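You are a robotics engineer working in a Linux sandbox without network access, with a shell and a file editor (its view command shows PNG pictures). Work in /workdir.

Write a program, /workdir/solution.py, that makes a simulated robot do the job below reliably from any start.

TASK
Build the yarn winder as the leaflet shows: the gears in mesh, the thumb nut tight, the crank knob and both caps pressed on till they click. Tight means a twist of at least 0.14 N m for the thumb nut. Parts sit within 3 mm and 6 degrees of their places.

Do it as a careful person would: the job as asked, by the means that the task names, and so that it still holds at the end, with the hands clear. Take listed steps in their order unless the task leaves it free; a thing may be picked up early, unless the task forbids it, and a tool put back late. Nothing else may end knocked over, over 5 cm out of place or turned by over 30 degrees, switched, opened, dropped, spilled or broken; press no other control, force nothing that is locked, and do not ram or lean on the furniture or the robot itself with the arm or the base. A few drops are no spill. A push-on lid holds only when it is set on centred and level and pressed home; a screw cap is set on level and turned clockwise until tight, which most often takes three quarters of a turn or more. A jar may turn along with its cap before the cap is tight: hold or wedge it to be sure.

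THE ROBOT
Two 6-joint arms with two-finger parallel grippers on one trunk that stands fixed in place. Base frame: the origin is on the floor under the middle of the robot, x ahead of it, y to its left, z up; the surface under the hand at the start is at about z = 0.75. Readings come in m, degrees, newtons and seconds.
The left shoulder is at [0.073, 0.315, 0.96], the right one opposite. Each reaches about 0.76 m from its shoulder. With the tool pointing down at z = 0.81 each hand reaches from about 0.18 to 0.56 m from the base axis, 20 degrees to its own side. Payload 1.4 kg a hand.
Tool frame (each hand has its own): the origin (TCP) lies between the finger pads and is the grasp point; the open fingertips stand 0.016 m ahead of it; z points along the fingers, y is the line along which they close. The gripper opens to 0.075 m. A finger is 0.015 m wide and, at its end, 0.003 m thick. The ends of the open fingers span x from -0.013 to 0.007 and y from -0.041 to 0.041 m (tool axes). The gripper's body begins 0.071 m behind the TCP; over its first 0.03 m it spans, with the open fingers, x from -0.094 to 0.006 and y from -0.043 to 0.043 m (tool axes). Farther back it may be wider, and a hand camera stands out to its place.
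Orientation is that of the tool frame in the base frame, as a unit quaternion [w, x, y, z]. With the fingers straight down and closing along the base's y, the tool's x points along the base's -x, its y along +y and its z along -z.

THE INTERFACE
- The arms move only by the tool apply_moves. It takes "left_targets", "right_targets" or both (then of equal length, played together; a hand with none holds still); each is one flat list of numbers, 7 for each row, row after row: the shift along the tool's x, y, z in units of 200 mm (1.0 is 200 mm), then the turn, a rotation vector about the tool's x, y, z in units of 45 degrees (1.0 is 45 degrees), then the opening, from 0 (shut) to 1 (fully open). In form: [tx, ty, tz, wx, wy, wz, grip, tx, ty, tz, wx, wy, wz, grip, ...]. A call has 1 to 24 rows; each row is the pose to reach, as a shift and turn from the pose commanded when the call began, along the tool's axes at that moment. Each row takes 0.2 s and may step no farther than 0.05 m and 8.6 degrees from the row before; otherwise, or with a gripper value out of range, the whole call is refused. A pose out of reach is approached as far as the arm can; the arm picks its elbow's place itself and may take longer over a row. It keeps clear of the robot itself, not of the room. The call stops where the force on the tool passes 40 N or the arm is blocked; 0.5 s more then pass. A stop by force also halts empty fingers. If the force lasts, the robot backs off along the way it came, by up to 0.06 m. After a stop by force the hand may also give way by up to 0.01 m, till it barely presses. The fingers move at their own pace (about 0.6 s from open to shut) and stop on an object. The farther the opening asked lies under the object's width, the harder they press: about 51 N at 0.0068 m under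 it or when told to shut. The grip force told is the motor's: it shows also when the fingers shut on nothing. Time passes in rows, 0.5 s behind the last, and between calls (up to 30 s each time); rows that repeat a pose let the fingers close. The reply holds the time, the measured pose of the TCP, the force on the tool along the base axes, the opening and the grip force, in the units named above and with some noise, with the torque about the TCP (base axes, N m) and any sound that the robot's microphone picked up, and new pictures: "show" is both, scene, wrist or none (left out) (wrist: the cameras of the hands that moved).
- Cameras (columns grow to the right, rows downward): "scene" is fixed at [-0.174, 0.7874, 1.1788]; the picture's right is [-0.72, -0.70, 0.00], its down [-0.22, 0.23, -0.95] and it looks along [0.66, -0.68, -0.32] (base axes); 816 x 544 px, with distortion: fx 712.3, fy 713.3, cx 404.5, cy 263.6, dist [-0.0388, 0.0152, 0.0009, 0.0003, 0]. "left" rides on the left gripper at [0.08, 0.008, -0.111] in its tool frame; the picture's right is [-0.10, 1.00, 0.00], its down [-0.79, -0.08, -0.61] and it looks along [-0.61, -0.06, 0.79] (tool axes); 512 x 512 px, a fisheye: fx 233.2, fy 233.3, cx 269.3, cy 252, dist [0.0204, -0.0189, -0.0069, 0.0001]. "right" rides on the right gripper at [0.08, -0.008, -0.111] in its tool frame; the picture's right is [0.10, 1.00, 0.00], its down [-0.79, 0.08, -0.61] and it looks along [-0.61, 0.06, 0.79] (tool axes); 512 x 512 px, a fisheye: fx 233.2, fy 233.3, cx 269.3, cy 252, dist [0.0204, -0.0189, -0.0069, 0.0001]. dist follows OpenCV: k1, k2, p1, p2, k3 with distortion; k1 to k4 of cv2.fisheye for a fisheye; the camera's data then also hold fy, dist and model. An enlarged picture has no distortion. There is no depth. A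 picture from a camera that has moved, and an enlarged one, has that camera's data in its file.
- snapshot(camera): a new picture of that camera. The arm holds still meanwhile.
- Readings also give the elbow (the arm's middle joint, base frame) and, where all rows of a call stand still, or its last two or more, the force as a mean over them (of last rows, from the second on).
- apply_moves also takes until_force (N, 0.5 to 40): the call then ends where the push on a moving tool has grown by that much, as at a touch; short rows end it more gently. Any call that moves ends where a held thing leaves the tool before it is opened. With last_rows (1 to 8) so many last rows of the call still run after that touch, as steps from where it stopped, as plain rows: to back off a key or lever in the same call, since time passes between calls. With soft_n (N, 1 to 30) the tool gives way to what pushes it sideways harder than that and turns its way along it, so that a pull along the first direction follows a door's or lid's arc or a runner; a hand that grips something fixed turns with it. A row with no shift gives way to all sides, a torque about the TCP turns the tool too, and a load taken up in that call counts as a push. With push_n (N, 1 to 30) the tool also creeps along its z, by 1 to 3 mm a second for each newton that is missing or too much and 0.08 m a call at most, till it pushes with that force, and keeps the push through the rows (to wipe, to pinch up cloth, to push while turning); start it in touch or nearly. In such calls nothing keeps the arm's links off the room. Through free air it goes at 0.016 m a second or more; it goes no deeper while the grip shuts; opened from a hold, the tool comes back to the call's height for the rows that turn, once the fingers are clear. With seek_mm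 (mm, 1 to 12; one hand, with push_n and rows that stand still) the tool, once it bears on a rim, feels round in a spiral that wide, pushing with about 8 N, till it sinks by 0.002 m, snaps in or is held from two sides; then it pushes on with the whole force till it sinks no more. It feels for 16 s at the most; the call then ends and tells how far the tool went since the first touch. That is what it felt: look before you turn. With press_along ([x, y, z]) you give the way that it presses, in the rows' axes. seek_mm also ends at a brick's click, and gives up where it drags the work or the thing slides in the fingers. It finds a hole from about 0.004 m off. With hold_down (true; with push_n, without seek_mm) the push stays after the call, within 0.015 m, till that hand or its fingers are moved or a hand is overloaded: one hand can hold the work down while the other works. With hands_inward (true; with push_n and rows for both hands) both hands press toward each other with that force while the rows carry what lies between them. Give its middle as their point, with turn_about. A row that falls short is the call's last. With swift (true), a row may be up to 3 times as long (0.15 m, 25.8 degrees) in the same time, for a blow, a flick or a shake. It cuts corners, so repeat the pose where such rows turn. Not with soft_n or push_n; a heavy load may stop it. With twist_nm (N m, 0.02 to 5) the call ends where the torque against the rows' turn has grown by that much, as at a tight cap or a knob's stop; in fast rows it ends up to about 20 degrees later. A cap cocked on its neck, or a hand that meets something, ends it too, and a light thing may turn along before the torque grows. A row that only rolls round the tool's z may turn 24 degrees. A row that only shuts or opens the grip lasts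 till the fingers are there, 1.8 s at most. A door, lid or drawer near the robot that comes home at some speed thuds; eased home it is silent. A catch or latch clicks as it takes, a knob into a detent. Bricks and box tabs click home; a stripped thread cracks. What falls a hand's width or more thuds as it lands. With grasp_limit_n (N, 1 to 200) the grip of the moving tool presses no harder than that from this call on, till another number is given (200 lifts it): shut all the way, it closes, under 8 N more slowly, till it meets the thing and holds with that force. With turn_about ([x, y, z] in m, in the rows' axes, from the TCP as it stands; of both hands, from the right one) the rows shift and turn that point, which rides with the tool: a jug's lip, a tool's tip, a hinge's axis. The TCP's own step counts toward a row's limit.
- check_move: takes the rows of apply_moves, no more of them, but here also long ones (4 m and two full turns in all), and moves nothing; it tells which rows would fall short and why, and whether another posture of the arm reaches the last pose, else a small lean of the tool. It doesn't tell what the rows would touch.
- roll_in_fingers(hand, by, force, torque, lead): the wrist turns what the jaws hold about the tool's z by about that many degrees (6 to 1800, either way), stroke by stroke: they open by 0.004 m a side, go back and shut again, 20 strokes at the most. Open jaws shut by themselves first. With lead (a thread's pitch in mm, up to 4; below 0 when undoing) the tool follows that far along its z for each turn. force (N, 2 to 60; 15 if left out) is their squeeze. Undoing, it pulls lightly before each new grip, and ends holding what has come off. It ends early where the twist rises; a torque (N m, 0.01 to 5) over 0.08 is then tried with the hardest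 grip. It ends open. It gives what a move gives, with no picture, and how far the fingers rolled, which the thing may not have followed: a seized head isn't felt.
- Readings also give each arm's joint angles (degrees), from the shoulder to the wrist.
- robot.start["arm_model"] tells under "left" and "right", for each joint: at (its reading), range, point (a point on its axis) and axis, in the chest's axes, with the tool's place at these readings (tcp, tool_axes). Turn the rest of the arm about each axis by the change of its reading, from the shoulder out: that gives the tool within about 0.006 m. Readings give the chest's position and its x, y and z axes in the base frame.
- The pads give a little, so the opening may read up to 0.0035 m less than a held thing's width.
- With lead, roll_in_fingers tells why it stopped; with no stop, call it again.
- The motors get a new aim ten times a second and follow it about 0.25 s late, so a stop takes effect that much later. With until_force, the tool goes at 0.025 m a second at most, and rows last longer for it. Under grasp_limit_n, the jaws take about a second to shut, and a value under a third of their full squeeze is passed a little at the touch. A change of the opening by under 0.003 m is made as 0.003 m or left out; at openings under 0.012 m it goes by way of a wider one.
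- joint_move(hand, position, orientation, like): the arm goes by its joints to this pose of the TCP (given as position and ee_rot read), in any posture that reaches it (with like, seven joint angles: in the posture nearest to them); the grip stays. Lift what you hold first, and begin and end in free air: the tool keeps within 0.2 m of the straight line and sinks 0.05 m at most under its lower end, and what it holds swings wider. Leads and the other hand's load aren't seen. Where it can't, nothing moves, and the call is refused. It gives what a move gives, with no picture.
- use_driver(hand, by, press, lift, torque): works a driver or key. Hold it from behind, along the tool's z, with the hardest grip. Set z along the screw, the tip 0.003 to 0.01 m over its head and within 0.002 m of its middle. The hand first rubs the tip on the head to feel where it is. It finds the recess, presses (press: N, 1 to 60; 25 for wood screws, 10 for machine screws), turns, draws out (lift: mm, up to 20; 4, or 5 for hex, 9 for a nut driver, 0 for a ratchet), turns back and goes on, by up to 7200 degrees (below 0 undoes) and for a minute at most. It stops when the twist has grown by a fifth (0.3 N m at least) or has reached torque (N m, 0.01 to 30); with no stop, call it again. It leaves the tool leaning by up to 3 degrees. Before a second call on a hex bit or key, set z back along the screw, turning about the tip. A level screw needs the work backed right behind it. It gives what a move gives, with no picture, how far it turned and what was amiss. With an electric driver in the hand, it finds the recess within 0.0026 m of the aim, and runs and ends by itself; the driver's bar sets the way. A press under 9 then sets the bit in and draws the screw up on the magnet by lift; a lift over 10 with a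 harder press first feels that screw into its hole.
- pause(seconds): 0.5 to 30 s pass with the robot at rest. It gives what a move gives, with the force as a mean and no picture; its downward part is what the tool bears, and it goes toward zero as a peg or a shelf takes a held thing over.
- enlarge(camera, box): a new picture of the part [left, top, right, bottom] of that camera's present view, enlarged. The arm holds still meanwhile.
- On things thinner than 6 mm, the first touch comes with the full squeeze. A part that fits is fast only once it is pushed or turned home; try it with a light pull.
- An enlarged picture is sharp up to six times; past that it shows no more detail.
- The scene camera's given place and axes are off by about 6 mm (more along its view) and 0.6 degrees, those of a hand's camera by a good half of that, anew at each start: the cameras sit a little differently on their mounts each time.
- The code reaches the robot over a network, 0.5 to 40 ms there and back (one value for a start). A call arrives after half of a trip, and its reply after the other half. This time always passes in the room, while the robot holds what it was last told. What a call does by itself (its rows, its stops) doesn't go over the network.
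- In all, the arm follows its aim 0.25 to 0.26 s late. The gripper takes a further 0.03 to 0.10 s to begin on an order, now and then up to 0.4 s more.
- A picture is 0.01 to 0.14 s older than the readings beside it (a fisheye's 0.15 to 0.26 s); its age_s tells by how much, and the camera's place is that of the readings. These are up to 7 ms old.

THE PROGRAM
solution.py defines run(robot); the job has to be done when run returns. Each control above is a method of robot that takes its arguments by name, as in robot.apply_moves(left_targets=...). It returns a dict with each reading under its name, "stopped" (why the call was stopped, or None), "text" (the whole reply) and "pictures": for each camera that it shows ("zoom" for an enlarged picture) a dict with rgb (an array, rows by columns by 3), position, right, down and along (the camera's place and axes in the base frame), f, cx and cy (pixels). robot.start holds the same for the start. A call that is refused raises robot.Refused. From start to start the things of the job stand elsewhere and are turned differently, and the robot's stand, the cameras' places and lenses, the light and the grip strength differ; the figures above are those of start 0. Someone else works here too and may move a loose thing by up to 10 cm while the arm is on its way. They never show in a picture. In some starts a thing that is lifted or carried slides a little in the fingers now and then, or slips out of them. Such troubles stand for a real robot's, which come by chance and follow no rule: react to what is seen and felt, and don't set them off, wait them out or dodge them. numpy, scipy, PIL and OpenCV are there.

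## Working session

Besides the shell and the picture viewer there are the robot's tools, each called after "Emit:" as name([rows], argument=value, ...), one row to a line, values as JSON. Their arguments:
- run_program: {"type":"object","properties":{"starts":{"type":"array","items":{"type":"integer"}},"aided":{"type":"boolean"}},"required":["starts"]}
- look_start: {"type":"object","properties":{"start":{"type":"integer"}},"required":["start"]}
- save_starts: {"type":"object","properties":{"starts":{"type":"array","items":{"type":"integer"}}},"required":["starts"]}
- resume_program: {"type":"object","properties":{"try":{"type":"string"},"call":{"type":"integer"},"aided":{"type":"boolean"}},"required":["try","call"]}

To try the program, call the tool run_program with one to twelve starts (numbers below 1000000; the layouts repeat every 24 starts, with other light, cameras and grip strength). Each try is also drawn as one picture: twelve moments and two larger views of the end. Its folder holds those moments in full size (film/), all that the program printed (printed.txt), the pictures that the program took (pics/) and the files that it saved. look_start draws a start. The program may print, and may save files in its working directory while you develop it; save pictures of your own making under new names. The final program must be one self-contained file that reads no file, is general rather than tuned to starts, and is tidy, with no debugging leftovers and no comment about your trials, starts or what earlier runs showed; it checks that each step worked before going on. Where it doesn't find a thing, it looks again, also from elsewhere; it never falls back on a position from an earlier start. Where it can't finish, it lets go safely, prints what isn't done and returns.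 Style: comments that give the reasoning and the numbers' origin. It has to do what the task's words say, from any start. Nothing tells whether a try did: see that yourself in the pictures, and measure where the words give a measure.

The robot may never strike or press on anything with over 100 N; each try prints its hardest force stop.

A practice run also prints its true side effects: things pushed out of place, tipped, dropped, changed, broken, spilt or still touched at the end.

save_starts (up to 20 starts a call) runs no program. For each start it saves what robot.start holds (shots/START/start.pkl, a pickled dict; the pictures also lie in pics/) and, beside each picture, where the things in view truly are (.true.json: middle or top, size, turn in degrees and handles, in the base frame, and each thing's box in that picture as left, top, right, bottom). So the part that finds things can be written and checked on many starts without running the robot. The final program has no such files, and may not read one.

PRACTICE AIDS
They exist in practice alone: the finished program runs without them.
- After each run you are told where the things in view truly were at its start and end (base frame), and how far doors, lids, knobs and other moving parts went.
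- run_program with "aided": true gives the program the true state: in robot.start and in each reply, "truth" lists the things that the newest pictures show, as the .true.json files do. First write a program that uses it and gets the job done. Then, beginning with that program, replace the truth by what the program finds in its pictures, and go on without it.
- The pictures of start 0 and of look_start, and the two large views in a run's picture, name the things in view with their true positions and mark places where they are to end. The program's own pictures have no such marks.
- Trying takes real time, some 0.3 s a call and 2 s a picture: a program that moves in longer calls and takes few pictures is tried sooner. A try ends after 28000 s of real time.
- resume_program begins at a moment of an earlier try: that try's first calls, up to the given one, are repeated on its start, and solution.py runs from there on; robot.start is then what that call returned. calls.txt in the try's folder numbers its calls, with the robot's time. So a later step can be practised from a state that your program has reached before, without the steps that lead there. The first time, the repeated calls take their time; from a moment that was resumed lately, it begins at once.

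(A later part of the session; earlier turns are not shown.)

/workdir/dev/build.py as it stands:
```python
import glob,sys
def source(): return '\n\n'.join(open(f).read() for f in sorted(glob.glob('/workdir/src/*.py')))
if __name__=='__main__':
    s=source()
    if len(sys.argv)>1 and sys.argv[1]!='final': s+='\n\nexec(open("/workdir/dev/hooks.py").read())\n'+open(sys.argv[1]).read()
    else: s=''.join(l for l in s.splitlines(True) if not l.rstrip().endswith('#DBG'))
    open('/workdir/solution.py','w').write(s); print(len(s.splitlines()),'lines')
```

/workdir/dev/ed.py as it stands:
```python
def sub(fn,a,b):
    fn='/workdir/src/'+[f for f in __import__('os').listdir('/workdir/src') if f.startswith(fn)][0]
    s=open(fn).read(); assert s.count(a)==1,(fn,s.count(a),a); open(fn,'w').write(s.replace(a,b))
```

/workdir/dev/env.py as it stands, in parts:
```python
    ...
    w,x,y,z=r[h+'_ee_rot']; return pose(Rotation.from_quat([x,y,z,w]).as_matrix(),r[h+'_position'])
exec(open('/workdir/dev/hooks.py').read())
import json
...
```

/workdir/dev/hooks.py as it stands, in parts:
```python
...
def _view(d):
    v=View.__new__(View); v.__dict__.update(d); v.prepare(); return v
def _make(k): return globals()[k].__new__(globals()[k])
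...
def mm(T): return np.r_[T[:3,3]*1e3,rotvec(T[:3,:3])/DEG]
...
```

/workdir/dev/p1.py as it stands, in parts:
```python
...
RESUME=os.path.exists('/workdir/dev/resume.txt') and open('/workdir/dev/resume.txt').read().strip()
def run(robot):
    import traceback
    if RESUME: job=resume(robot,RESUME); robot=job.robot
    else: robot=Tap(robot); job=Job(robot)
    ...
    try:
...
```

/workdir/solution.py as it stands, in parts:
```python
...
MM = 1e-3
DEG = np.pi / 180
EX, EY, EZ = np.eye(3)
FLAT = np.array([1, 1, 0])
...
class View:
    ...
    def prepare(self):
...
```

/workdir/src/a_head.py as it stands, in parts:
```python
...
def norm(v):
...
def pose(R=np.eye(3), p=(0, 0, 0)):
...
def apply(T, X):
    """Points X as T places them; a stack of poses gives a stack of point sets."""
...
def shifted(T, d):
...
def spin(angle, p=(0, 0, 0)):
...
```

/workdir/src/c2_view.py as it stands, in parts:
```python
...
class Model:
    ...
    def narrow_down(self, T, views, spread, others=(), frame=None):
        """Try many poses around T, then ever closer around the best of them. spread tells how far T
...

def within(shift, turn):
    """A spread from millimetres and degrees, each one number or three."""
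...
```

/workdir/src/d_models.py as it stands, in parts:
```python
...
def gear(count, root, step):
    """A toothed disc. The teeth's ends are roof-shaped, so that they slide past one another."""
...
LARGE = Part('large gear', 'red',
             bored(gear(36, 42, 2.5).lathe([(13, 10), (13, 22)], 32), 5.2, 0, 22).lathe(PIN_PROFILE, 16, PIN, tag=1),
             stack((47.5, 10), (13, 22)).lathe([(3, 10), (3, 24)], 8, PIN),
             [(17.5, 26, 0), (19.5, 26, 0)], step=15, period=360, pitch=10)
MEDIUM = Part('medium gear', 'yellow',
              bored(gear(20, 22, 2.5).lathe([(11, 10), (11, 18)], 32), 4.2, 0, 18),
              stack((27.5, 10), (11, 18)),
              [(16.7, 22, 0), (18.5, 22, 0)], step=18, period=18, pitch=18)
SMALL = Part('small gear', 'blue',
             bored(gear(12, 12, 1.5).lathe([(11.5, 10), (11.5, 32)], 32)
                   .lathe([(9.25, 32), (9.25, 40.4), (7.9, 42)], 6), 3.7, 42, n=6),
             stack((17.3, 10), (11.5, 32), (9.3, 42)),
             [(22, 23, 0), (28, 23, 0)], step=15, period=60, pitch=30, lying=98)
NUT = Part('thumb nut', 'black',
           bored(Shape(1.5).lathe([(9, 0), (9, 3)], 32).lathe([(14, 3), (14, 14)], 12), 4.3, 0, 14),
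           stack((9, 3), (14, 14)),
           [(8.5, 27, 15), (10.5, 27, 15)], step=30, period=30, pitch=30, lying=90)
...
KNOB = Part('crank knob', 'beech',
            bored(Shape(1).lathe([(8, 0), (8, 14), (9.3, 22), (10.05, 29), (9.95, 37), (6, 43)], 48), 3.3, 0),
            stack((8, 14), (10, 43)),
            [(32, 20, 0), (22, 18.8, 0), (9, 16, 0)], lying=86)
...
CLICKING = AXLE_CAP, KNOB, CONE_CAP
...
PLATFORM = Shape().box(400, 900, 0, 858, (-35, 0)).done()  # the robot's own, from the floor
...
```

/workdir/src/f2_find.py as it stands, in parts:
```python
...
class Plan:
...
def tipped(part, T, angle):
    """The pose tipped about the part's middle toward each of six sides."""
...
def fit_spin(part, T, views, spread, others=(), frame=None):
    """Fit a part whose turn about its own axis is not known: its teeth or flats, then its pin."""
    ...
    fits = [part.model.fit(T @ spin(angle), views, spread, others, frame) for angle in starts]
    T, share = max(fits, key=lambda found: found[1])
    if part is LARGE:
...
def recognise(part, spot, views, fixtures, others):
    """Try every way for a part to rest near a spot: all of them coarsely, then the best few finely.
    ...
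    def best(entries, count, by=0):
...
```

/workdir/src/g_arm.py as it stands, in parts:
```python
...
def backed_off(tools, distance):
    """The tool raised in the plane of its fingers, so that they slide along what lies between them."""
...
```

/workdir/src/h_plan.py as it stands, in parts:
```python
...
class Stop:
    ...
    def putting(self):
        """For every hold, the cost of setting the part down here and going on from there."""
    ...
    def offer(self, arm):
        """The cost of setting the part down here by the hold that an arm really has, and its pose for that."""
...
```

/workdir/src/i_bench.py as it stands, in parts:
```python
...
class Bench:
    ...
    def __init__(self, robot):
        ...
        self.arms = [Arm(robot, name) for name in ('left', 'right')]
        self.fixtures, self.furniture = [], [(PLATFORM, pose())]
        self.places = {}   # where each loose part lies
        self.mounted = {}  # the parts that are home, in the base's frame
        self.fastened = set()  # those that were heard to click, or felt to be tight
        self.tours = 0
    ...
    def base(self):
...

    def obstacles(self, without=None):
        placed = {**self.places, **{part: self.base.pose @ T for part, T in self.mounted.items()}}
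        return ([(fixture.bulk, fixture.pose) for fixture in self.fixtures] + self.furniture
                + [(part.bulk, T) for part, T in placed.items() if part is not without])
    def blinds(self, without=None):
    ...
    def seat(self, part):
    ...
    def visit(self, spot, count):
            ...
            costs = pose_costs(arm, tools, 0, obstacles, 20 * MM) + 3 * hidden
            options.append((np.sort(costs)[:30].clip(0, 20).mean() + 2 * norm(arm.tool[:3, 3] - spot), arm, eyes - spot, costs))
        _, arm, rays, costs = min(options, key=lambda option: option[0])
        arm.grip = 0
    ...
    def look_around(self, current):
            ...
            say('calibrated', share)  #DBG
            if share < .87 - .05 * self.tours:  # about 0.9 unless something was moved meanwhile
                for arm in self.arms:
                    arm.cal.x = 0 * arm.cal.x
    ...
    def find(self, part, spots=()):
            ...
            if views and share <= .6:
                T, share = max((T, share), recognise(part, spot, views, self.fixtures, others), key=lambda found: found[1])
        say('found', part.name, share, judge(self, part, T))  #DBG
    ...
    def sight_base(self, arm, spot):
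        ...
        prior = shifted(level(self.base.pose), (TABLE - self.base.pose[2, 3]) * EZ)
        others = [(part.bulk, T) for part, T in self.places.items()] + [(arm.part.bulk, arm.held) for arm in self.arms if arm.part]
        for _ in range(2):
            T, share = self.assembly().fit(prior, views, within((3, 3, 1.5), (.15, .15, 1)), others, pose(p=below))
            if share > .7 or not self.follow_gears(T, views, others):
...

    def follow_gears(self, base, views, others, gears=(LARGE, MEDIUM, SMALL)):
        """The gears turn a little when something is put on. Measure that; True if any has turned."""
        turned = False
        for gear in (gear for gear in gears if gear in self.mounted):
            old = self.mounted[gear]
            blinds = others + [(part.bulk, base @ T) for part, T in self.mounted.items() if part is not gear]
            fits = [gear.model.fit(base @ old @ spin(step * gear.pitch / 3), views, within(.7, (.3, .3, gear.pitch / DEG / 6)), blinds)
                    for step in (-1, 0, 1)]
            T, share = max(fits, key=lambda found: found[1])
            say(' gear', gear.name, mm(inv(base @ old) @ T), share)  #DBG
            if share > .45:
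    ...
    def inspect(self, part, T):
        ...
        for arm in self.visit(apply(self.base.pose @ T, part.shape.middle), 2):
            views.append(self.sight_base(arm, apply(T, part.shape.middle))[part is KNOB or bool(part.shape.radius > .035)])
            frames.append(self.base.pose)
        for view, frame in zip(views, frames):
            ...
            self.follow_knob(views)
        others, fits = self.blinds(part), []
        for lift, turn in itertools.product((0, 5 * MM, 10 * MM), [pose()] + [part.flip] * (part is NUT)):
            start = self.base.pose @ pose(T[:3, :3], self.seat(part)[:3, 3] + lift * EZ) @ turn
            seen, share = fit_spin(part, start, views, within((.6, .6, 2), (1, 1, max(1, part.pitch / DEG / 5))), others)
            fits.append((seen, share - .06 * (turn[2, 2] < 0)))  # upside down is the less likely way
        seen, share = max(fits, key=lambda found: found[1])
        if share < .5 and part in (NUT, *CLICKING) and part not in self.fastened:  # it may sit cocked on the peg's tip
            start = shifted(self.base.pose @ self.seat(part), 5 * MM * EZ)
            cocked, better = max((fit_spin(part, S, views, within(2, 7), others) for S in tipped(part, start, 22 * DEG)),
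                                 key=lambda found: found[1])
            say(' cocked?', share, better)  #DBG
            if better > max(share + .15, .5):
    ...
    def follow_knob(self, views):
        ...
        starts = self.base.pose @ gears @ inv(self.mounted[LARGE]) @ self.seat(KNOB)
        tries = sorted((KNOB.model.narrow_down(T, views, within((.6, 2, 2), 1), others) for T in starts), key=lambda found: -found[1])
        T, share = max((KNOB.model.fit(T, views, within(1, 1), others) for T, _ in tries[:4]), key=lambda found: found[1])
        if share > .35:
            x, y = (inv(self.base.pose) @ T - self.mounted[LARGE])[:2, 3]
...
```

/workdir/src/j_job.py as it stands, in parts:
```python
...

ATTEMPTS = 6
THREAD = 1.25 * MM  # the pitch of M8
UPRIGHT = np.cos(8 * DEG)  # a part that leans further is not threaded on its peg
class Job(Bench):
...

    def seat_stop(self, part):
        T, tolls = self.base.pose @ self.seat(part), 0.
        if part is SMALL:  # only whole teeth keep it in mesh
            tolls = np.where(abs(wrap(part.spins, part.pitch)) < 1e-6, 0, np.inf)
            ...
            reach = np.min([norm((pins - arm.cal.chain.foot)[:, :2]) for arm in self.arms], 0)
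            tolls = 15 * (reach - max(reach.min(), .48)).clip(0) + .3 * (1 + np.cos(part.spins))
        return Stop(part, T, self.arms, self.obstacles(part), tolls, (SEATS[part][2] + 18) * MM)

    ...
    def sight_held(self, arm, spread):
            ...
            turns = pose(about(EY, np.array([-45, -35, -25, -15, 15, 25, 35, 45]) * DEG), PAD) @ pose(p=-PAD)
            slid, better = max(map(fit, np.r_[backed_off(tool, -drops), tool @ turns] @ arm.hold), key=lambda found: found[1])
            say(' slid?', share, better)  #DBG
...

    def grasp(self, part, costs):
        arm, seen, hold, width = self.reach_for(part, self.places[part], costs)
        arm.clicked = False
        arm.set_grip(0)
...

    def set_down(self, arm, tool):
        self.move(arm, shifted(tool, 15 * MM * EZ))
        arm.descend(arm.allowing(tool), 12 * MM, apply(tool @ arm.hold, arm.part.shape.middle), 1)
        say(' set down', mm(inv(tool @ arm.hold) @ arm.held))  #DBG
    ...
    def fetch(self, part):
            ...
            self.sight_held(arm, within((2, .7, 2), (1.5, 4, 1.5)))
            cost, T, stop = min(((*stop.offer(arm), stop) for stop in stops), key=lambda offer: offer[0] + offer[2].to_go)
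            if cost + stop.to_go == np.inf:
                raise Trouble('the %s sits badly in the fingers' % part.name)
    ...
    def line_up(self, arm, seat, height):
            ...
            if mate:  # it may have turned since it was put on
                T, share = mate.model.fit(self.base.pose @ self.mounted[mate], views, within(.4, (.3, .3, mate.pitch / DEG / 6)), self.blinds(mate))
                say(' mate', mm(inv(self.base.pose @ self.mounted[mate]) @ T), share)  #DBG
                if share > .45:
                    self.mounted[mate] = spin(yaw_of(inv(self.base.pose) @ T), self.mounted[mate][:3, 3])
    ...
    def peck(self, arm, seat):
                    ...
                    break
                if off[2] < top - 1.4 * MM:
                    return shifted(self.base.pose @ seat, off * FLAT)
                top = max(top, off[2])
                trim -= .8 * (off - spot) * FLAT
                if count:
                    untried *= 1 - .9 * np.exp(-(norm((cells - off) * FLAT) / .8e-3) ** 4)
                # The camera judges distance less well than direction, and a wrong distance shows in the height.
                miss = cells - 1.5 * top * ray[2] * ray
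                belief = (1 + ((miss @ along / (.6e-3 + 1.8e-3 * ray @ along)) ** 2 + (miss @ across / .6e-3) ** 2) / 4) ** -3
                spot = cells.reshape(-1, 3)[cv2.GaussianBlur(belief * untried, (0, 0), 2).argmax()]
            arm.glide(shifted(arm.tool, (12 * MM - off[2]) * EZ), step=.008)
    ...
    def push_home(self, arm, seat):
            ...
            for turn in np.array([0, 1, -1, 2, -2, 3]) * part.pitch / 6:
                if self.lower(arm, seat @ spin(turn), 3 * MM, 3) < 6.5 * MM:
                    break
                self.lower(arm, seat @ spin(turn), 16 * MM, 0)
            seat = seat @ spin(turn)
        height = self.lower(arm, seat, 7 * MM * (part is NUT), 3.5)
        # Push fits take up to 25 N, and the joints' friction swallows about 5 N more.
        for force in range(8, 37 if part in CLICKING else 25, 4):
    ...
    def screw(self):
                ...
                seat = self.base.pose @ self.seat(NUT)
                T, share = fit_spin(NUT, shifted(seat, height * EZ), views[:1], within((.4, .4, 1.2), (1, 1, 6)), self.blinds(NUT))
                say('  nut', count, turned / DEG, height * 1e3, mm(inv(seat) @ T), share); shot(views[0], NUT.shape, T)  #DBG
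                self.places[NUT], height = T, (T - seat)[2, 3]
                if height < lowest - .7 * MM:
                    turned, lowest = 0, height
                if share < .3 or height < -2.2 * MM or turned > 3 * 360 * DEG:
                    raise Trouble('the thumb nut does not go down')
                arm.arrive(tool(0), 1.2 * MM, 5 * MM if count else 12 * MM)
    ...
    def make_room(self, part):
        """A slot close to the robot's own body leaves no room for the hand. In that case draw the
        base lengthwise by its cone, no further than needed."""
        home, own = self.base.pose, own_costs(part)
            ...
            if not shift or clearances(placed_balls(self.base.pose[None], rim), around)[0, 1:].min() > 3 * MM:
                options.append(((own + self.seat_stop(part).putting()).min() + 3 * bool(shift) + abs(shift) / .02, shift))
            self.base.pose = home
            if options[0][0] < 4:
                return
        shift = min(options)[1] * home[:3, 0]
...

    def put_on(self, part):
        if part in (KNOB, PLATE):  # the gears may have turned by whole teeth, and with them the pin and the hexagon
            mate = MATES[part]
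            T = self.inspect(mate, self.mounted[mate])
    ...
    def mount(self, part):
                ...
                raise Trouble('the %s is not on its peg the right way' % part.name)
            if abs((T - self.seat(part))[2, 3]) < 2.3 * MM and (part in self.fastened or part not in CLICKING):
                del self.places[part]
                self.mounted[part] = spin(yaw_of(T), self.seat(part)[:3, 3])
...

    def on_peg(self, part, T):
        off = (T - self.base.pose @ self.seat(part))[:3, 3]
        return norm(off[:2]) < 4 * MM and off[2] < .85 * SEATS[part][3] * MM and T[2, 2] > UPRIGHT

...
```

```bash
cd /workdir && cat > t.py <<'E'
exec(open('dev/ed.py').read())
import re,glob
h=open('dev/hooks.py').read()
h=h.replace("v.__dict__.update(d); v.prepare(); return v","v.__dict__.update(d); r,g,b=np.moveaxis(cv2.GaussianBlur(v.rgb.astype(np.float32),(0,0),.7),2,0); v.colour=np.dstack([(r+g+b)/3,2*(r-g),2*(b-g)]); v.fields={}; return v")
open('dev/hooks.py','w').write(h)
sub('c2','''def within(shift, turn):''','''def best_of(fits):
    """Of several pairs of pose and share, the one that suits the pictures best."""
    return max(fits, key=lambda found: found[1])


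def within(shift, turn):''')
for f in ('src/f2_find.py','src/i_bench.py','src/j_job.py'):
    s=open(f).read(); s=s.replace("max(fits, key=lambda found: found[1])","best_of(fits)"); open(f,'w').write(s)
sub('i','''            options.append((np.sort(costs)[:30].clip(0, 20).mean() + 2 * norm(arm.tool[:3, 3] - spot), arm, eyes - spot, costs))
''','''            # The arm with many easy poses to choose from should look, and rather the one that is near.
            effort = np.sort(costs)[:30].clip(0, 20).mean() + 2 * norm(arm.tool[:3, 3] - spot)
            options.append((effort, arm, eyes - spot, costs))
''')
sub('i','''max((T, share), recognise(part, spot, views, self.fixtures, others), key=lambda found: found[1])''','''best_of([(T, share), recognise(part, spot, views, self.fixtures, others)])''')
sub('i','''        others = [(part.bulk, T) for part, T in self.places.items()] + [(arm.part.bulk, arm.held) for arm in self.arms if arm.part]
''','''        others = [(part.bulk, T) for part, T in self.places.items()]
        others += [(arm.part.bulk, arm.held) for arm in self.arms if arm.part]
''')
sub('i','''            fits = [gear.model.fit(base @ old @ spin(step * gear.pitch / 3), views, within(.7, (.3, .3, gear.pitch / DEG / 6)), blinds)
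                    for step in (-1, 0, 1)]
            T, share = best_of(fits)
''','''            spread = within(.7, (.3, .3, gear.pitch / DEG / 6))  # three tries of this cover one whole tooth
            T, share = best_of(gear.model.fit(base @ old @ spin(step * gear.pitch / 3), views, spread, blinds)
                               for step in (-1, 0, 1))
''')
sub('i','''    def follow_gears(self, base, views, others, gears=(LARGE, MEDIUM, SMALL)):''','''    def follow_gears(self, base, views, others):''')
sub('i','''for gear in (gear for gear in gears if gear in self.mounted):''','''for gear in (gear for gear in (LARGE, MEDIUM, SMALL) if gear in self.mounted):''')
sub('i','''            views.append(self.sight_base(arm, apply(T, part.shape.middle))[part is KNOB or bool(part.shape.radius > .035)])
''','''            near, wide = self.sight_base(arm, apply(T, part.shape.middle))
            views.append(wide if part is KNOB or part.shape.radius > .035 else near)  # the knob may have swung away
''')
sub('i','''        others, fits = self.blinds(part), []
''','''        others, fits = self.blinds(part), []
        spread = within((.6, .6, 2), (1, 1, max(1, part.pitch / DEG / 5)))  # the peg leaves only height and turn free
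''')
sub('i','''fit_spin(part, start, views, within((.6, .6, 2), (1, 1, max(1, part.pitch / DEG / 5))), others)''','''fit_spin(part, start, views, spread, others)''')
sub('i','''            cocked, better = max((fit_spin(part, S, views, within(2, 7), others) for S in tipped(part, start, 22 * DEG)),
                                 key=lambda found: found[1])
''','''            cocked, better = best_of(fit_spin(part, S, views, within(2, 7), others)
                                     for S in tipped(part, start, 22 * DEG))
''')
sub('i','''        if share < .5 and part in (NUT, *CLICKING) and part not in self.fastened:  # it may sit cocked on the peg's tip
''','''        if share < .5 and part in (NUT, *CLICKING) and part not in self.fastened:  # it may sit cocked on the peg
''')
sub('i','''        tries = sorted((KNOB.model.narrow_down(T, views, within((.6, 2, 2), 1), others) for T in starts), key=lambda found: -found[1])
        T, share = max((KNOB.model.fit(T, views, within(1, 1), others) for T, _ in tries[:4]), key=lambda found: found[1])
''','''        tries = [KNOB.model.narrow_down(T, views, within((.6, 2, 2), 1), others) for T in starts]
        tries.sort(key=lambda found: -found[1])
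        T, share = best_of(KNOB.model.fit(T, views, within(1, 1), others) for T, _ in tries[:4])
''')
sub('i','''            if share < .87 - .05 * self.tours:  # about 0.9 unless something was moved meanwhile
''','''            # About 0.9 of the edges fit, unless something was moved meanwhile. Poor light lowers that
            # for good, so each further tour asks for a little less.
            if share < .87 - .05 * self.tours:
''')
sub('i','''        self.fixtures, self.furniture = [], [(PLATFORM, pose())]
        self.places = {}   # where each loose part lies
        self.mounted = {}  # the parts that are home, in the base's frame
''','''        self.fixtures = []     # the base, the left board and the right one
        self.furniture = [(PLATFORM, pose())]
        self.places = {}       # where each loose part lies
        self.mounted = {}      # the parts that are home, in the base's frame
''')
sub('i','''    def obstacles(self, without=None):
''','''    def obstacles(self, without=None):
        """Shape and pose of all that a hand has to keep clear of."""
''')
# ---- job
sub('j','''ATTEMPTS = 6
''','''ATTEMPTS = 6  # for each part; enough for a moved thing, a slip and a few holds that do not work out
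''')
sub('j','''    def seat_stop(self, part):
''','''    def seat_stop(self, part):
        """The part's seat, with the turns in which it may be put on."""
''')
sub('j','''            tolls = 15 * (reach - max(reach.min(), .48)).clip(0) + .3 * (1 + np.cos(part.spins))
''','''            # Fingers that point straight down reach 0.48 m from the arm's foot.
            tolls = 15 * (reach - max(reach.min(), .48)).clip(0) + .3 * (1 + np.cos(part.spins))
''')
sub('j','''max(map(fit, np.r_[backed_off(tool, -drops), tool @ turns] @ arm.hold), key=lambda found: found[1])''','''best_of(map(fit, np.r_[backed_off(tool, -drops), tool @ turns] @ arm.hold))''')
sub('j','''            cost, T, stop = min(((*stop.offer(arm), stop) for stop in stops), key=lambda offer: offer[0] + offer[2].to_go)
''','''            offers = [(*stop.offer(arm), stop) for stop in stops]
            cost, T, stop = min(offers, key=lambda offer: offer[0] + offer[2].to_go)
''')
sub('j','''                T, share = mate.model.fit(self.base.pose @ self.mounted[mate], views, within(.4, (.3, .3, mate.pitch / DEG / 6)), self.blinds(mate))
''','''                T, share = mate.model.fit(self.base.pose @ self.mounted[mate], views,
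                                          within(.4, (.3, .3, mate.pitch / DEG / 6)), self.blinds(mate))
''')
sub('j','''                belief = (1 + ((miss @ along / (.6e-3 + 1.8e-3 * ray @ along)) ** 2 + (miss @ across / .6e-3) ** 2) / 4) ** -3
''','''                doubt = (.6 + 1.8 * ray @ along) * MM
                belief = (1 + ((miss @ along / doubt) ** 2 + (miss @ across / (.6 * MM)) ** 2) / 4) ** -3
''')
sub('j','''                if count:
                    untried *= 1 - .9 * np.exp(-(norm((cells - off) * FLAT) / .8e-3) ** 4)
''','''                if count:  # play and chamfer would have caught a peg within about 0.8 mm
                    untried *= 1 - .9 * np.exp(-(norm((cells - off) * FLAT) / (.8 * MM)) ** 4)
''')
sub('j','''                if off[2] < top - 1.4 * MM:
''','''                if off[2] < top - 1.4 * MM:  # dabs that miss differ in height by less than that
''')
sub('j','''                T, share = fit_spin(NUT, shifted(seat, height * EZ), views[:1], within((.4, .4, 1.2), (1, 1, 6)), self.blinds(NUT))
''','''                T, share = fit_spin(NUT, shifted(seat, height * EZ), views[:1],
                                    within((.4, .4, 1.2), (1, 1, 6)), self.blinds(NUT))
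''')
sub('j','''                if share < .3 or height < -2.2 * MM or turned > 3 * 360 * DEG:
''','''                if share < .3 or height < -2.2 * MM or turned > 3 * 360 * DEG:  # three turns should sink it by 3.75 mm
''')
sub('j','''                options.append(((own + self.seat_stop(part).putting()).min() + 3 * bool(shift) + abs(shift) / .02, shift))
            self.base.pose = home
            if options[0][0] < 4:
''','''                cost = (own + self.seat_stop(part).putting()).min()
                options.append((cost + 3 * bool(shift) + abs(shift) / .02, shift))
            self.base.pose = home
            if options[0][0] < 4:  # the hand gets in well enough as it is
''')
sub('j','''        base lengthwise by its cone, no further than needed."""''','''        base lengthwise by its cone, no further than needed and well under the 5 cm that it may move."""''')
sub('j','''    def grasp(self, part, costs):
''','''    def grasp(self, part, costs):
        """Take a part by the cheapest hold, and check by the opening that the fingers have it."""
''')
sub('j','''    def set_down(self, arm, tool):
''','''    def set_down(self, arm, tool):
        """Bring the tool to that pose, rest the part there with 1 N, and let go of it."""
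''')
sub('j','''    def put_on(self, part):
''','''    def put_on(self, part):
        """Fetch a part, thread it on its peg and push it down."""
''')
sub('j','''    def on_peg(self, part, T):
''','''    def on_peg(self, part, T):
        """Whether a part at that pose is threaded on its peg, so that it stays there without a hand."""
''')
sub('j','''            if abs((T - self.seat(part))[2, 3]) < 2.3 * MM and (part in self.fastened or part not in CLICKING):
''','''            # 3 mm are allowed, and the height is measured to about 0.7 mm.
            if abs((T - self.seat(part))[2, 3]) < 2.3 * MM and (part in self.fastened or part not in CLICKING):
''')
sub('j','''                if self.lower(arm, seat @ spin(turn), 3 * MM, 3) < 6.5 * MM:
''','''                if self.lower(arm, seat @ spin(turn), 3 * MM, 3) < 6.5 * MM:  # on top of them it stays 10 mm high
''')
sub('j','''        height = self.lower(arm, seat, 7 * MM * (part is NUT), 3.5)
''','''        height = self.lower(arm, seat, 7 * MM * (part is NUT), 3.5)  # the nut's thread takes 7 mm over its seat
''')
sub('k','''def run(robot):
''','''def run(robot):
    """Build as much as can be built, take the hands clear, and tell what is left."""
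''')
E
python3 t.py && grep -n '' src/*.py | grep -v '#DBG' | awk -F: '{l=$0; sub(/^[^:]*:[^:]*:/,"",l); if(length(l)>120) print $0}'
cat > dev/astdiff.py <<'E'
import ast,glob,sys,difflib
def code(d):
    s='\n\n'.join(open(f).read() for f in sorted(glob.glob(d+'/*.py'))); s=''.join(l for l in s.splitlines(True) if not l.rstrip().endswith('#DBG'))
    t=ast.parse(s)
    for n in ast.walk(t):
        if isinstance(n,(ast.Module,ast.FunctionDef,ast.ClassDef)) and ast.get_docstring(n): n.body=n.body[1:] or [ast.Pass()]
    return ast.unparse(t).splitlines()
for l in difflib.unified_diff(code(sys.argv[1]),code('src'),n=0,lineterm=''):
    if l[0]!='@': print(l[0]+l[1:].strip()[:230])
E
python3 dev/astdiff.py bak/src_c11b
```

```text
---
+++
-def circle(r, z, n=48, at=(0, 0), phase=0):
-a = phase * DEG + np.arange(n) * 2 * np.pi / n
+def circle(r, z, n=48, at=(0, 0)):
+a = np.arange(n) * 2 * np.pi / n
-def lathe(self, profile, n=48, at=(0, 0), phase=0, **options):
-return self.loft([circle(r, z, n, at, phase) for r, z in profile], **options)
+def lathe(self, profile, n=48, at=(0, 0), **options):
+return self.loft([circle(r, z, n, at) for r, z in profile], **options)
-self.prepare()
-
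-def prepare(self):
-u = view.pixel(apply((inv(view.pose) @ poses).astype(np.float32), np.float32(self.shape.points[self.index[pick]])))
+u = view.pixel(apply(np.float32(inv(view.pose) @ poses), np.float32(self.shape.points[self.index[pick]])))
-(inner, like), (outer, unlike) = ((view.sample(view.colour, v), view.sample(likeness(view, colour), v)) for v in (u - step, u + step))
+inner, outer = (view.sample(view.colour, probe) for probe in (u - step, u + step))
+like, unlike = (view.sample(likeness(view, colour), probe) for probe in (u - step, u + step))
+def best_of(fits):
+return max(fits, key=lambda found: found[1])
+
-return np.vstack([FINGER_BALLS * [1, side, 1, 1] + [0, side * opening / 2, 0, 0] for side in (1, -1)] + [BODY_BALLS])
+both = [FINGER_BALLS * [1, side, 1, 1] + [0, side * opening / 2, 0, 0] for side in (1, -1)]
+return np.vstack(both + [BODY_BALLS])
-DECK = 20
+DECK = 20
-wire = [(circle(1.5, 0, 8) + [0, 8.1, 0]) @ about(EX, a).T + [0, 0, top + 8.8] for a in np.linspace(-60, 240, 11) * DEG]
+section = circle(1.5, 0, 8) + [0, 8.1, 0]
+wire = [section @ about(EX, a).T + [0, 0, top + 8.8] for a in np.linspace(-60, 240, 11) * DEG]
-sides = [about(EZ, heading * DEG) @ about(EY, lying * DEG) @ about(EZ, roll * DEG) for heading in (range(0, 360, 30) if lying else ()) for roll in ((0, 90) if period == 180 else (pitch / 2,))]
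+rolls = (0, 90) if period == 180 else (pitch / 2,)
+sides = [about(EZ, heading * DEG) @ about(EY, lying * DEG) @ about(EZ, roll * DEG) for heading in (range(0, 360, 30) if lying else ()) for roll in rolls]
-PIN_SHAPE = Shape(1).lathe([(3, 10), (3, 23), (2.2, 24)], 16, PIN, tag=1).done()
+PIN_PROFILE = [(3, 10), (3, 23), (2.2, 24)]
+PIN_SHAPE = Shape(1).lathe(PIN_PROFILE, 16, PIN, tag=1).done()
-LARGE = Part('large gear', 'red', bored(gear(36, 42, 2.5).lathe([(13, 10), (13, 22)], 32), 5.2, 0, 22).lathe([(3, 10), (3, 23), (2.2, 24)], 16, PIN, tag=1), stack((47.5, 10), (13, 22)).lathe([(3, 10), (3, 24)], 8, PIN), [(17.5, 26
-MEDIUM = Part('medium gear', 'yellow', bored(gear(20, 22, 2.5).lathe([(11, 10), (11, 18)], 32), 4.2, 0, 18), stack((27.5, 10), (11, 18)), [(16.7, 22, 0), (18.5, 22, 0)], 18, 18, 18)
-SMALL = Part('small gear', 'blue', bored(gear(12, 12, 1.5).lathe([(11.5, 10), (11.5, 32)], 32).lathe([(9.25, 32), (9.25, 40.4), (7.9, 42)], 6), 3.7, 42, n=6), stack((17.3, 10), (11.5, 32), (9.3, 42)), [(22, 23, 0), (28, 23, 0)], 1
-NUT = Part('thumb nut', 'black', bored(Shape(1.5).lathe([(9, 0), (9, 3)], 32).lathe([(14, 3), (14, 14)], 12), 4.3, 0, 14), stack((9, 3), (14, 14)), [(8.5, 27, 15), (10.5, 27, 15)], 30, 30, 30, 90)
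+LARGE = Part('large gear', 'red', bored(gear(36, 42, 2.5).lathe([(13, 10), (13, 22)], 32), 5.2, 0, 22).lathe(PIN_PROFILE, 16, PIN, tag=1), stack((47.5, 10), (13, 22)).lathe([(3, 10), (3, 24)], 8, PIN), [(17.5, 26, 0), (19.5, 26, 0
+MEDIUM = Part('medium gear', 'yellow', bored(gear(20, 22, 2.5).lathe([(11, 10), (11, 18)], 32), 4.2, 0, 18), stack((27.5, 10), (11, 18)), [(16.7, 22, 0), (18.5, 22, 0)], step=18, period=18, pitch=18)
+SMALL = Part('small gear', 'blue', bored(gear(12, 12, 1.5).lathe([(11.5, 10), (11.5, 32)], 32).lathe([(9.25, 32), (9.25, 40.4), (7.9, 42)], 6), 3.7, 42, n=6), stack((17.3, 10), (11.5, 32), (9.3, 42)), [(22, 23, 0), (28, 23, 0)], s
+NUT = Part('thumb nut', 'black', bored(Shape(1.5).lathe([(9, 0), (9, 3)], 32).lathe([(14, 3), (14, 14)], 12), 4.3, 0, 14), stack((9, 3), (14, 14)), [(8.5, 27, 15), (10.5, 27, 15)], step=30, period=30, pitch=30, lying=90)
-PLATE = Part('yarn plate', 'white', bored(Shape(2).lathe([(43, 0), (45.05, 2), (45.05, 4)], 96).lathe([(13.9, 4), (13.9, 16)], 6), 9.6, 0, 16, n=6), stack((45, 4), (13.9, 16)), [(11.5, 24, 0), (13.5, 24, 0)], 60, 60, 30)
+PLATE = Part('yarn plate', 'white', bored(Shape(2).lathe([(43, 0), (45.05, 2), (45.05, 4)], 96).lathe([(13.9, 4), (13.9, 16)], 6), 9.6, 0, 16, n=6), stack((45, 4), (13.9, 16)), [(11.5, 24, 0), (13.5, 24, 0)], step=60, period=60, p
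-TALL, LOW = (Part(name, 'beech', guide(top, 1.5), guide(top), [(z, width, heading) for z in heights for width, heading in ((16, 0), (12, 90))], 180, 180, lying=90) for name, top, heights in (('tall yarn guide', 85.2, (55, 77)), ('
+TALL, LOW = (Part(name, 'beech', guide(top, 1.5), guide(top), [(z, width, heading) for z in heights for width, heading in ((16, 0), (12, 90))], step=180, period=180, lying=90) for name, top, heights in (('tall yarn guide', 85.2, (
-view.fields[colour] = np.ascontiguousarray(MATERIALS[colour](red, blue, grey / np.percentile(grey[grey > 15], 75)))
+light = grey / np.percentile(grey[grey > 15], 75)
+view.fields[colour] = np.ascontiguousarray(MATERIALS[colour](red, blue, light))
-return (best[1], best[0] * step ** 2 / np.prod(size))
+return best[1]
-base = Fixture(BASE, BASE_BULK, find_slab(views, 'beech', BASE_BULK)[0])
-board = Fixture(BOARD, BOARD_BULK, find_slab(views, 'board', BOARD_BULK, arm.side)[0])
+base = Fixture(BASE, BASE_BULK, find_slab(views, 'beech', BASE_BULK))
+board = Fixture(BOARD, BOARD_BULK, find_slab(views, 'board', BOARD_BULK, arm.side))
-return np.array([np.roll(image, np.round(step).astype(int), (0, 1)) for step in circle(radius / self.STEP, 0, 16)[:, :2]])
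+steps = np.round(circle(radius / self.STEP, 0, 16)[:, :2]).astype(int)
+return np.array([np.roll(image, step, (0, 1)) for step in steps])
-T, share = max(fits, key=lambda found: found[1])
+T, share = best_of(fits)
-results += [closer(S, rare + 0.04) for rare, T in best(results, 1, by=3) for S in tipped(part, T, min(25 * DEG, 0.008 / size))]
+results += [closer(S, rare + 0.04) for rare, T in best(results, 1, by=3) for S in tipped(part, T, min(25 * DEG, 8 * MM / size))]
+self.wide = None
-def arrive(self, T, within, height=12 * MM):
+def arrive(self, T, tolerance, height=12 * MM):
-if norm(off) < within:
+if norm(off) < tolerance:
-T, _ = Model(fingers(self.opening, 2), 'black').fit(view.pose @ inv(guess), [view], within(2, 0.25), frame=view.pose)
+model = Model(fingers(self.opening, 2), 'black')
+T, _ = model.fit(view.pose @ inv(guess), [view], within(2, 0.25), frame=view.pose)
-worth = np.minimum(room, 0.05) - 0.4 * norm(points[:, :2] - np.array([(0.38, y) for y in (0.26, 0.1, 0, -0.1, -0.26)])[:, None])
+handy = np.array([(0.38, y) for y in (0.26, 0.1, 0, -0.1, -0.26)])
+worth = np.minimum(room, 0.05) - 0.4 * norm(points[:, :2] - handy[:, None])
-self.fixtures, self.furniture = ([], [(PLATFORM, pose())])
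+self.fixtures = []
+self.furniture = [(PLATFORM, pose())]
-return Model(BASE, 'wood', others(None), [(part.shape, T, part.colour, others(part)) for part, T in self.mounted.items()])
+members = [(part.shape, T, part.colour, others(part)) for part, T in self.mounted.items()]
+return Model(BASE, 'wood', others(None), members)
-options.append((np.sort(costs)[:30].clip(0, 20).mean() + 2 * norm(arm.tool[:3, 3] - spot), arm, eyes - spot, costs))
+effort = np.sort(costs)[:30].clip(0, 20).mean() + 2 * norm(arm.tool[:3, 3] - spot)
+options.append((effort, arm, eyes - spot, costs))
-field = np.r_[cube(middle, part.shape.radius + 8 * MM), cube(spot, part.shape.radius + 8 * MM)[[0, 1, 3, 4]]]
+half = part.shape.radius + 8 * MM
+field = np.r_[cube(middle, half), cube(spot, half)[[0, 1, 3, 4]]]
-new = find_slab(views, 'board' if side else 'beech', fixture.bulk, side)[0]
+new = find_slab(views, 'board' if side else 'beech', fixture.bulk, side)
-fixture.pose = max(fits, key=lambda found: found[1])[0]
+fixture.pose = best_of(fits)[0]
-T, share = max((T, share), recognise(part, spot, views, self.fixtures, others), key=lambda found: found[1])
+T, share = best_of([(T, share), recognise(part, spot, views, self.fixtures, others)])
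-others = [(part.bulk, T) for part, T in self.places.items()] + [(arm.part.bulk, arm.held) for arm in self.arms if arm.part]
+others = [(part.bulk, T) for part, T in self.places.items()]
+others += [(arm.part.bulk, arm.held) for arm in self.arms if arm.part]
-def follow_gears(self, base, views, others, gears=(LARGE, MEDIUM, SMALL)):
+def follow_gears(self, base, views, others):
-for gear in (gear for gear in gears if gear in self.mounted):
+for gear in (gear for gear in (LARGE, MEDIUM, SMALL) if gear in self.mounted):
-fits = [gear.model.fit(base @ old @ spin(step * gear.pitch / 3), views, within(0.7, (0.3, 0.3, gear.pitch / DEG / 6)), blinds) for step in (-1, 0, 1)]
-T, share = max(fits, key=lambda found: found[1])
+spread = within(0.7, (0.3, 0.3, gear.pitch / DEG / 6))
+T, share = best_of((gear.model.fit(base @ old @ spin(step * gear.pitch / 3), views, spread, blinds) for step in (-1, 0, 1)))
-views.append(self.sight_base(arm, apply(T, part.shape.middle))[part is KNOB or bool(part.shape.radius > 0.035)])
+near, wide = self.sight_base(arm, apply(T, part.shape.middle))
+views.append(wide if part is KNOB or part.shape.radius > 0.035 else near)
+spread = within((0.6, 0.6, 2), (1, 1, max(1, part.pitch / DEG / 5)))
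-seen, share = fit_spin(part, start, views, within((0.6, 0.6, 2), (1, 1, max(1, part.pitch / DEG / 5))), others)
+seen, share = fit_spin(part, start, views, spread, others)
-seen, share = max(fits, key=lambda found: found[1])
+seen, share = best_of(fits)
-cocked, better = max((fit_spin(part, S, views, within(2, 7), others) for S in tipped(part, start, 22 * DEG)), key=lambda found: found[1])
+cocked, better = best_of((fit_spin(part, S, views, within(2, 7), others) for S in tipped(part, start, 22 * DEG)))
-tries = sorted((KNOB.model.narrow_down(T, views, within((0.6, 2, 2), 1), others) for T in starts), key=lambda found: -found[1])
-T, share = max((KNOB.model.fit(T, views, within(1, 1), others) for T, _ in tries[:4]), key=lambda found: found[1])
+tries = [KNOB.model.narrow_down(T, views, within((0.6, 2, 2), 1), others) for T in starts]
+tries.sort(key=lambda found: -found[1])
+T, share = best_of((KNOB.model.fit(T, views, within(1, 1), others) for T, _ in tries[:4]))
-slid, better = max(map(fit, np.r_[backed_off(tool, -drops), tool @ turns] @ arm.hold), key=lambda found: found[1])
+slid, better = best_of(map(fit, np.r_[backed_off(tool, -drops), tool @ turns] @ arm.hold))
-cost, T, stop = min(((*stop.offer(arm), stop) for stop in stops), key=lambda offer: offer[0] + offer[2].to_go)
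+offers = [(*stop.offer(arm), stop) for stop in stops]
+cost, T, stop = min(offers, key=lambda offer: offer[0] + offer[2].to_go)
-untried *= 1 - 0.9 * np.exp(-(norm((cells - off) * FLAT) / 0.0008) ** 4)
+untried *= 1 - 0.9 * np.exp(-(norm((cells - off) * FLAT) / (0.8 * MM)) ** 4)
-belief = (1 + ((miss @ along / (0.0006 + 0.0018 * ray @ along)) ** 2 + (miss @ across / 0.0006) ** 2) / 4) ** (-3)
+doubt = (0.6 + 1.8 * ray @ along) * MM
+belief = (1 + ((miss @ along / doubt) ** 2 + (miss @ across / (0.6 * MM)) ** 2) / 4) ** (-3)
-options.append(((own + self.seat_stop(part).putting()).min() + 3 * bool(shift) + abs(shift) / 0.02, shift))
+cost = (own + self.seat_stop(part).putting()).min()
+options.append((cost + 3 * bool(shift) + abs(shift) / 0.02, shift))
```

```bash
cd /workdir && export OMP_NUM_THREADS=1 && python3 dev/build.py final && cp solution.py bak/final_b.py && rm -rf bak/src_c11c && cp -r src bak/src_c11c && grep -n 'DBG\|say(\|shot(\|open(\|checkpoint\|workdir\|STRICT\|watch(' solution.py; cd /tmp && python3 -c "
import importlib.util as u; s=u.spec_from_file_location('s','/workdir/solution.py'); m=u.module_from_spec(s); s.loader.exec_module(m); print([p.name for p in m.PARTS])"; python3 - <<'E'
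import ast,builtins
t=ast.parse(open('/workdir/solution.py').read())
st={n.id for n in ast.walk(t) if isinstance(n,ast.Name) and isinstance(n.ctx,ast.Store)}|{n.name for n in ast.walk(t) if isinstance(n,(ast.FunctionDef,ast.ClassDef,ast.ExceptHandler))}|{n.arg for n in ast.walk(t) if isinstance(n,ast.arg)}|set(dir(builtins))|{'np','cv2','itertools','Rotation'}
print('undefined',{n.id for n in ast.walk(t) if isinstance(n,ast.Name)}-st)
E
```

```text
2266 lines
1407:    def snapshot(self):
1408:        self.wide = self.view(self.robot.snapshot(camera=self.name)['pictures'][self.name])
1666:                own.append(arm.snapshot())
['large gear', 'medium gear', 'small gear', 'thumb nut', 'axle cap', 'crank knob', 'yarn plate', 'winding cone', 'cone cap', 'short yarn guide', 'tall yarn guide']
undefined set()
```

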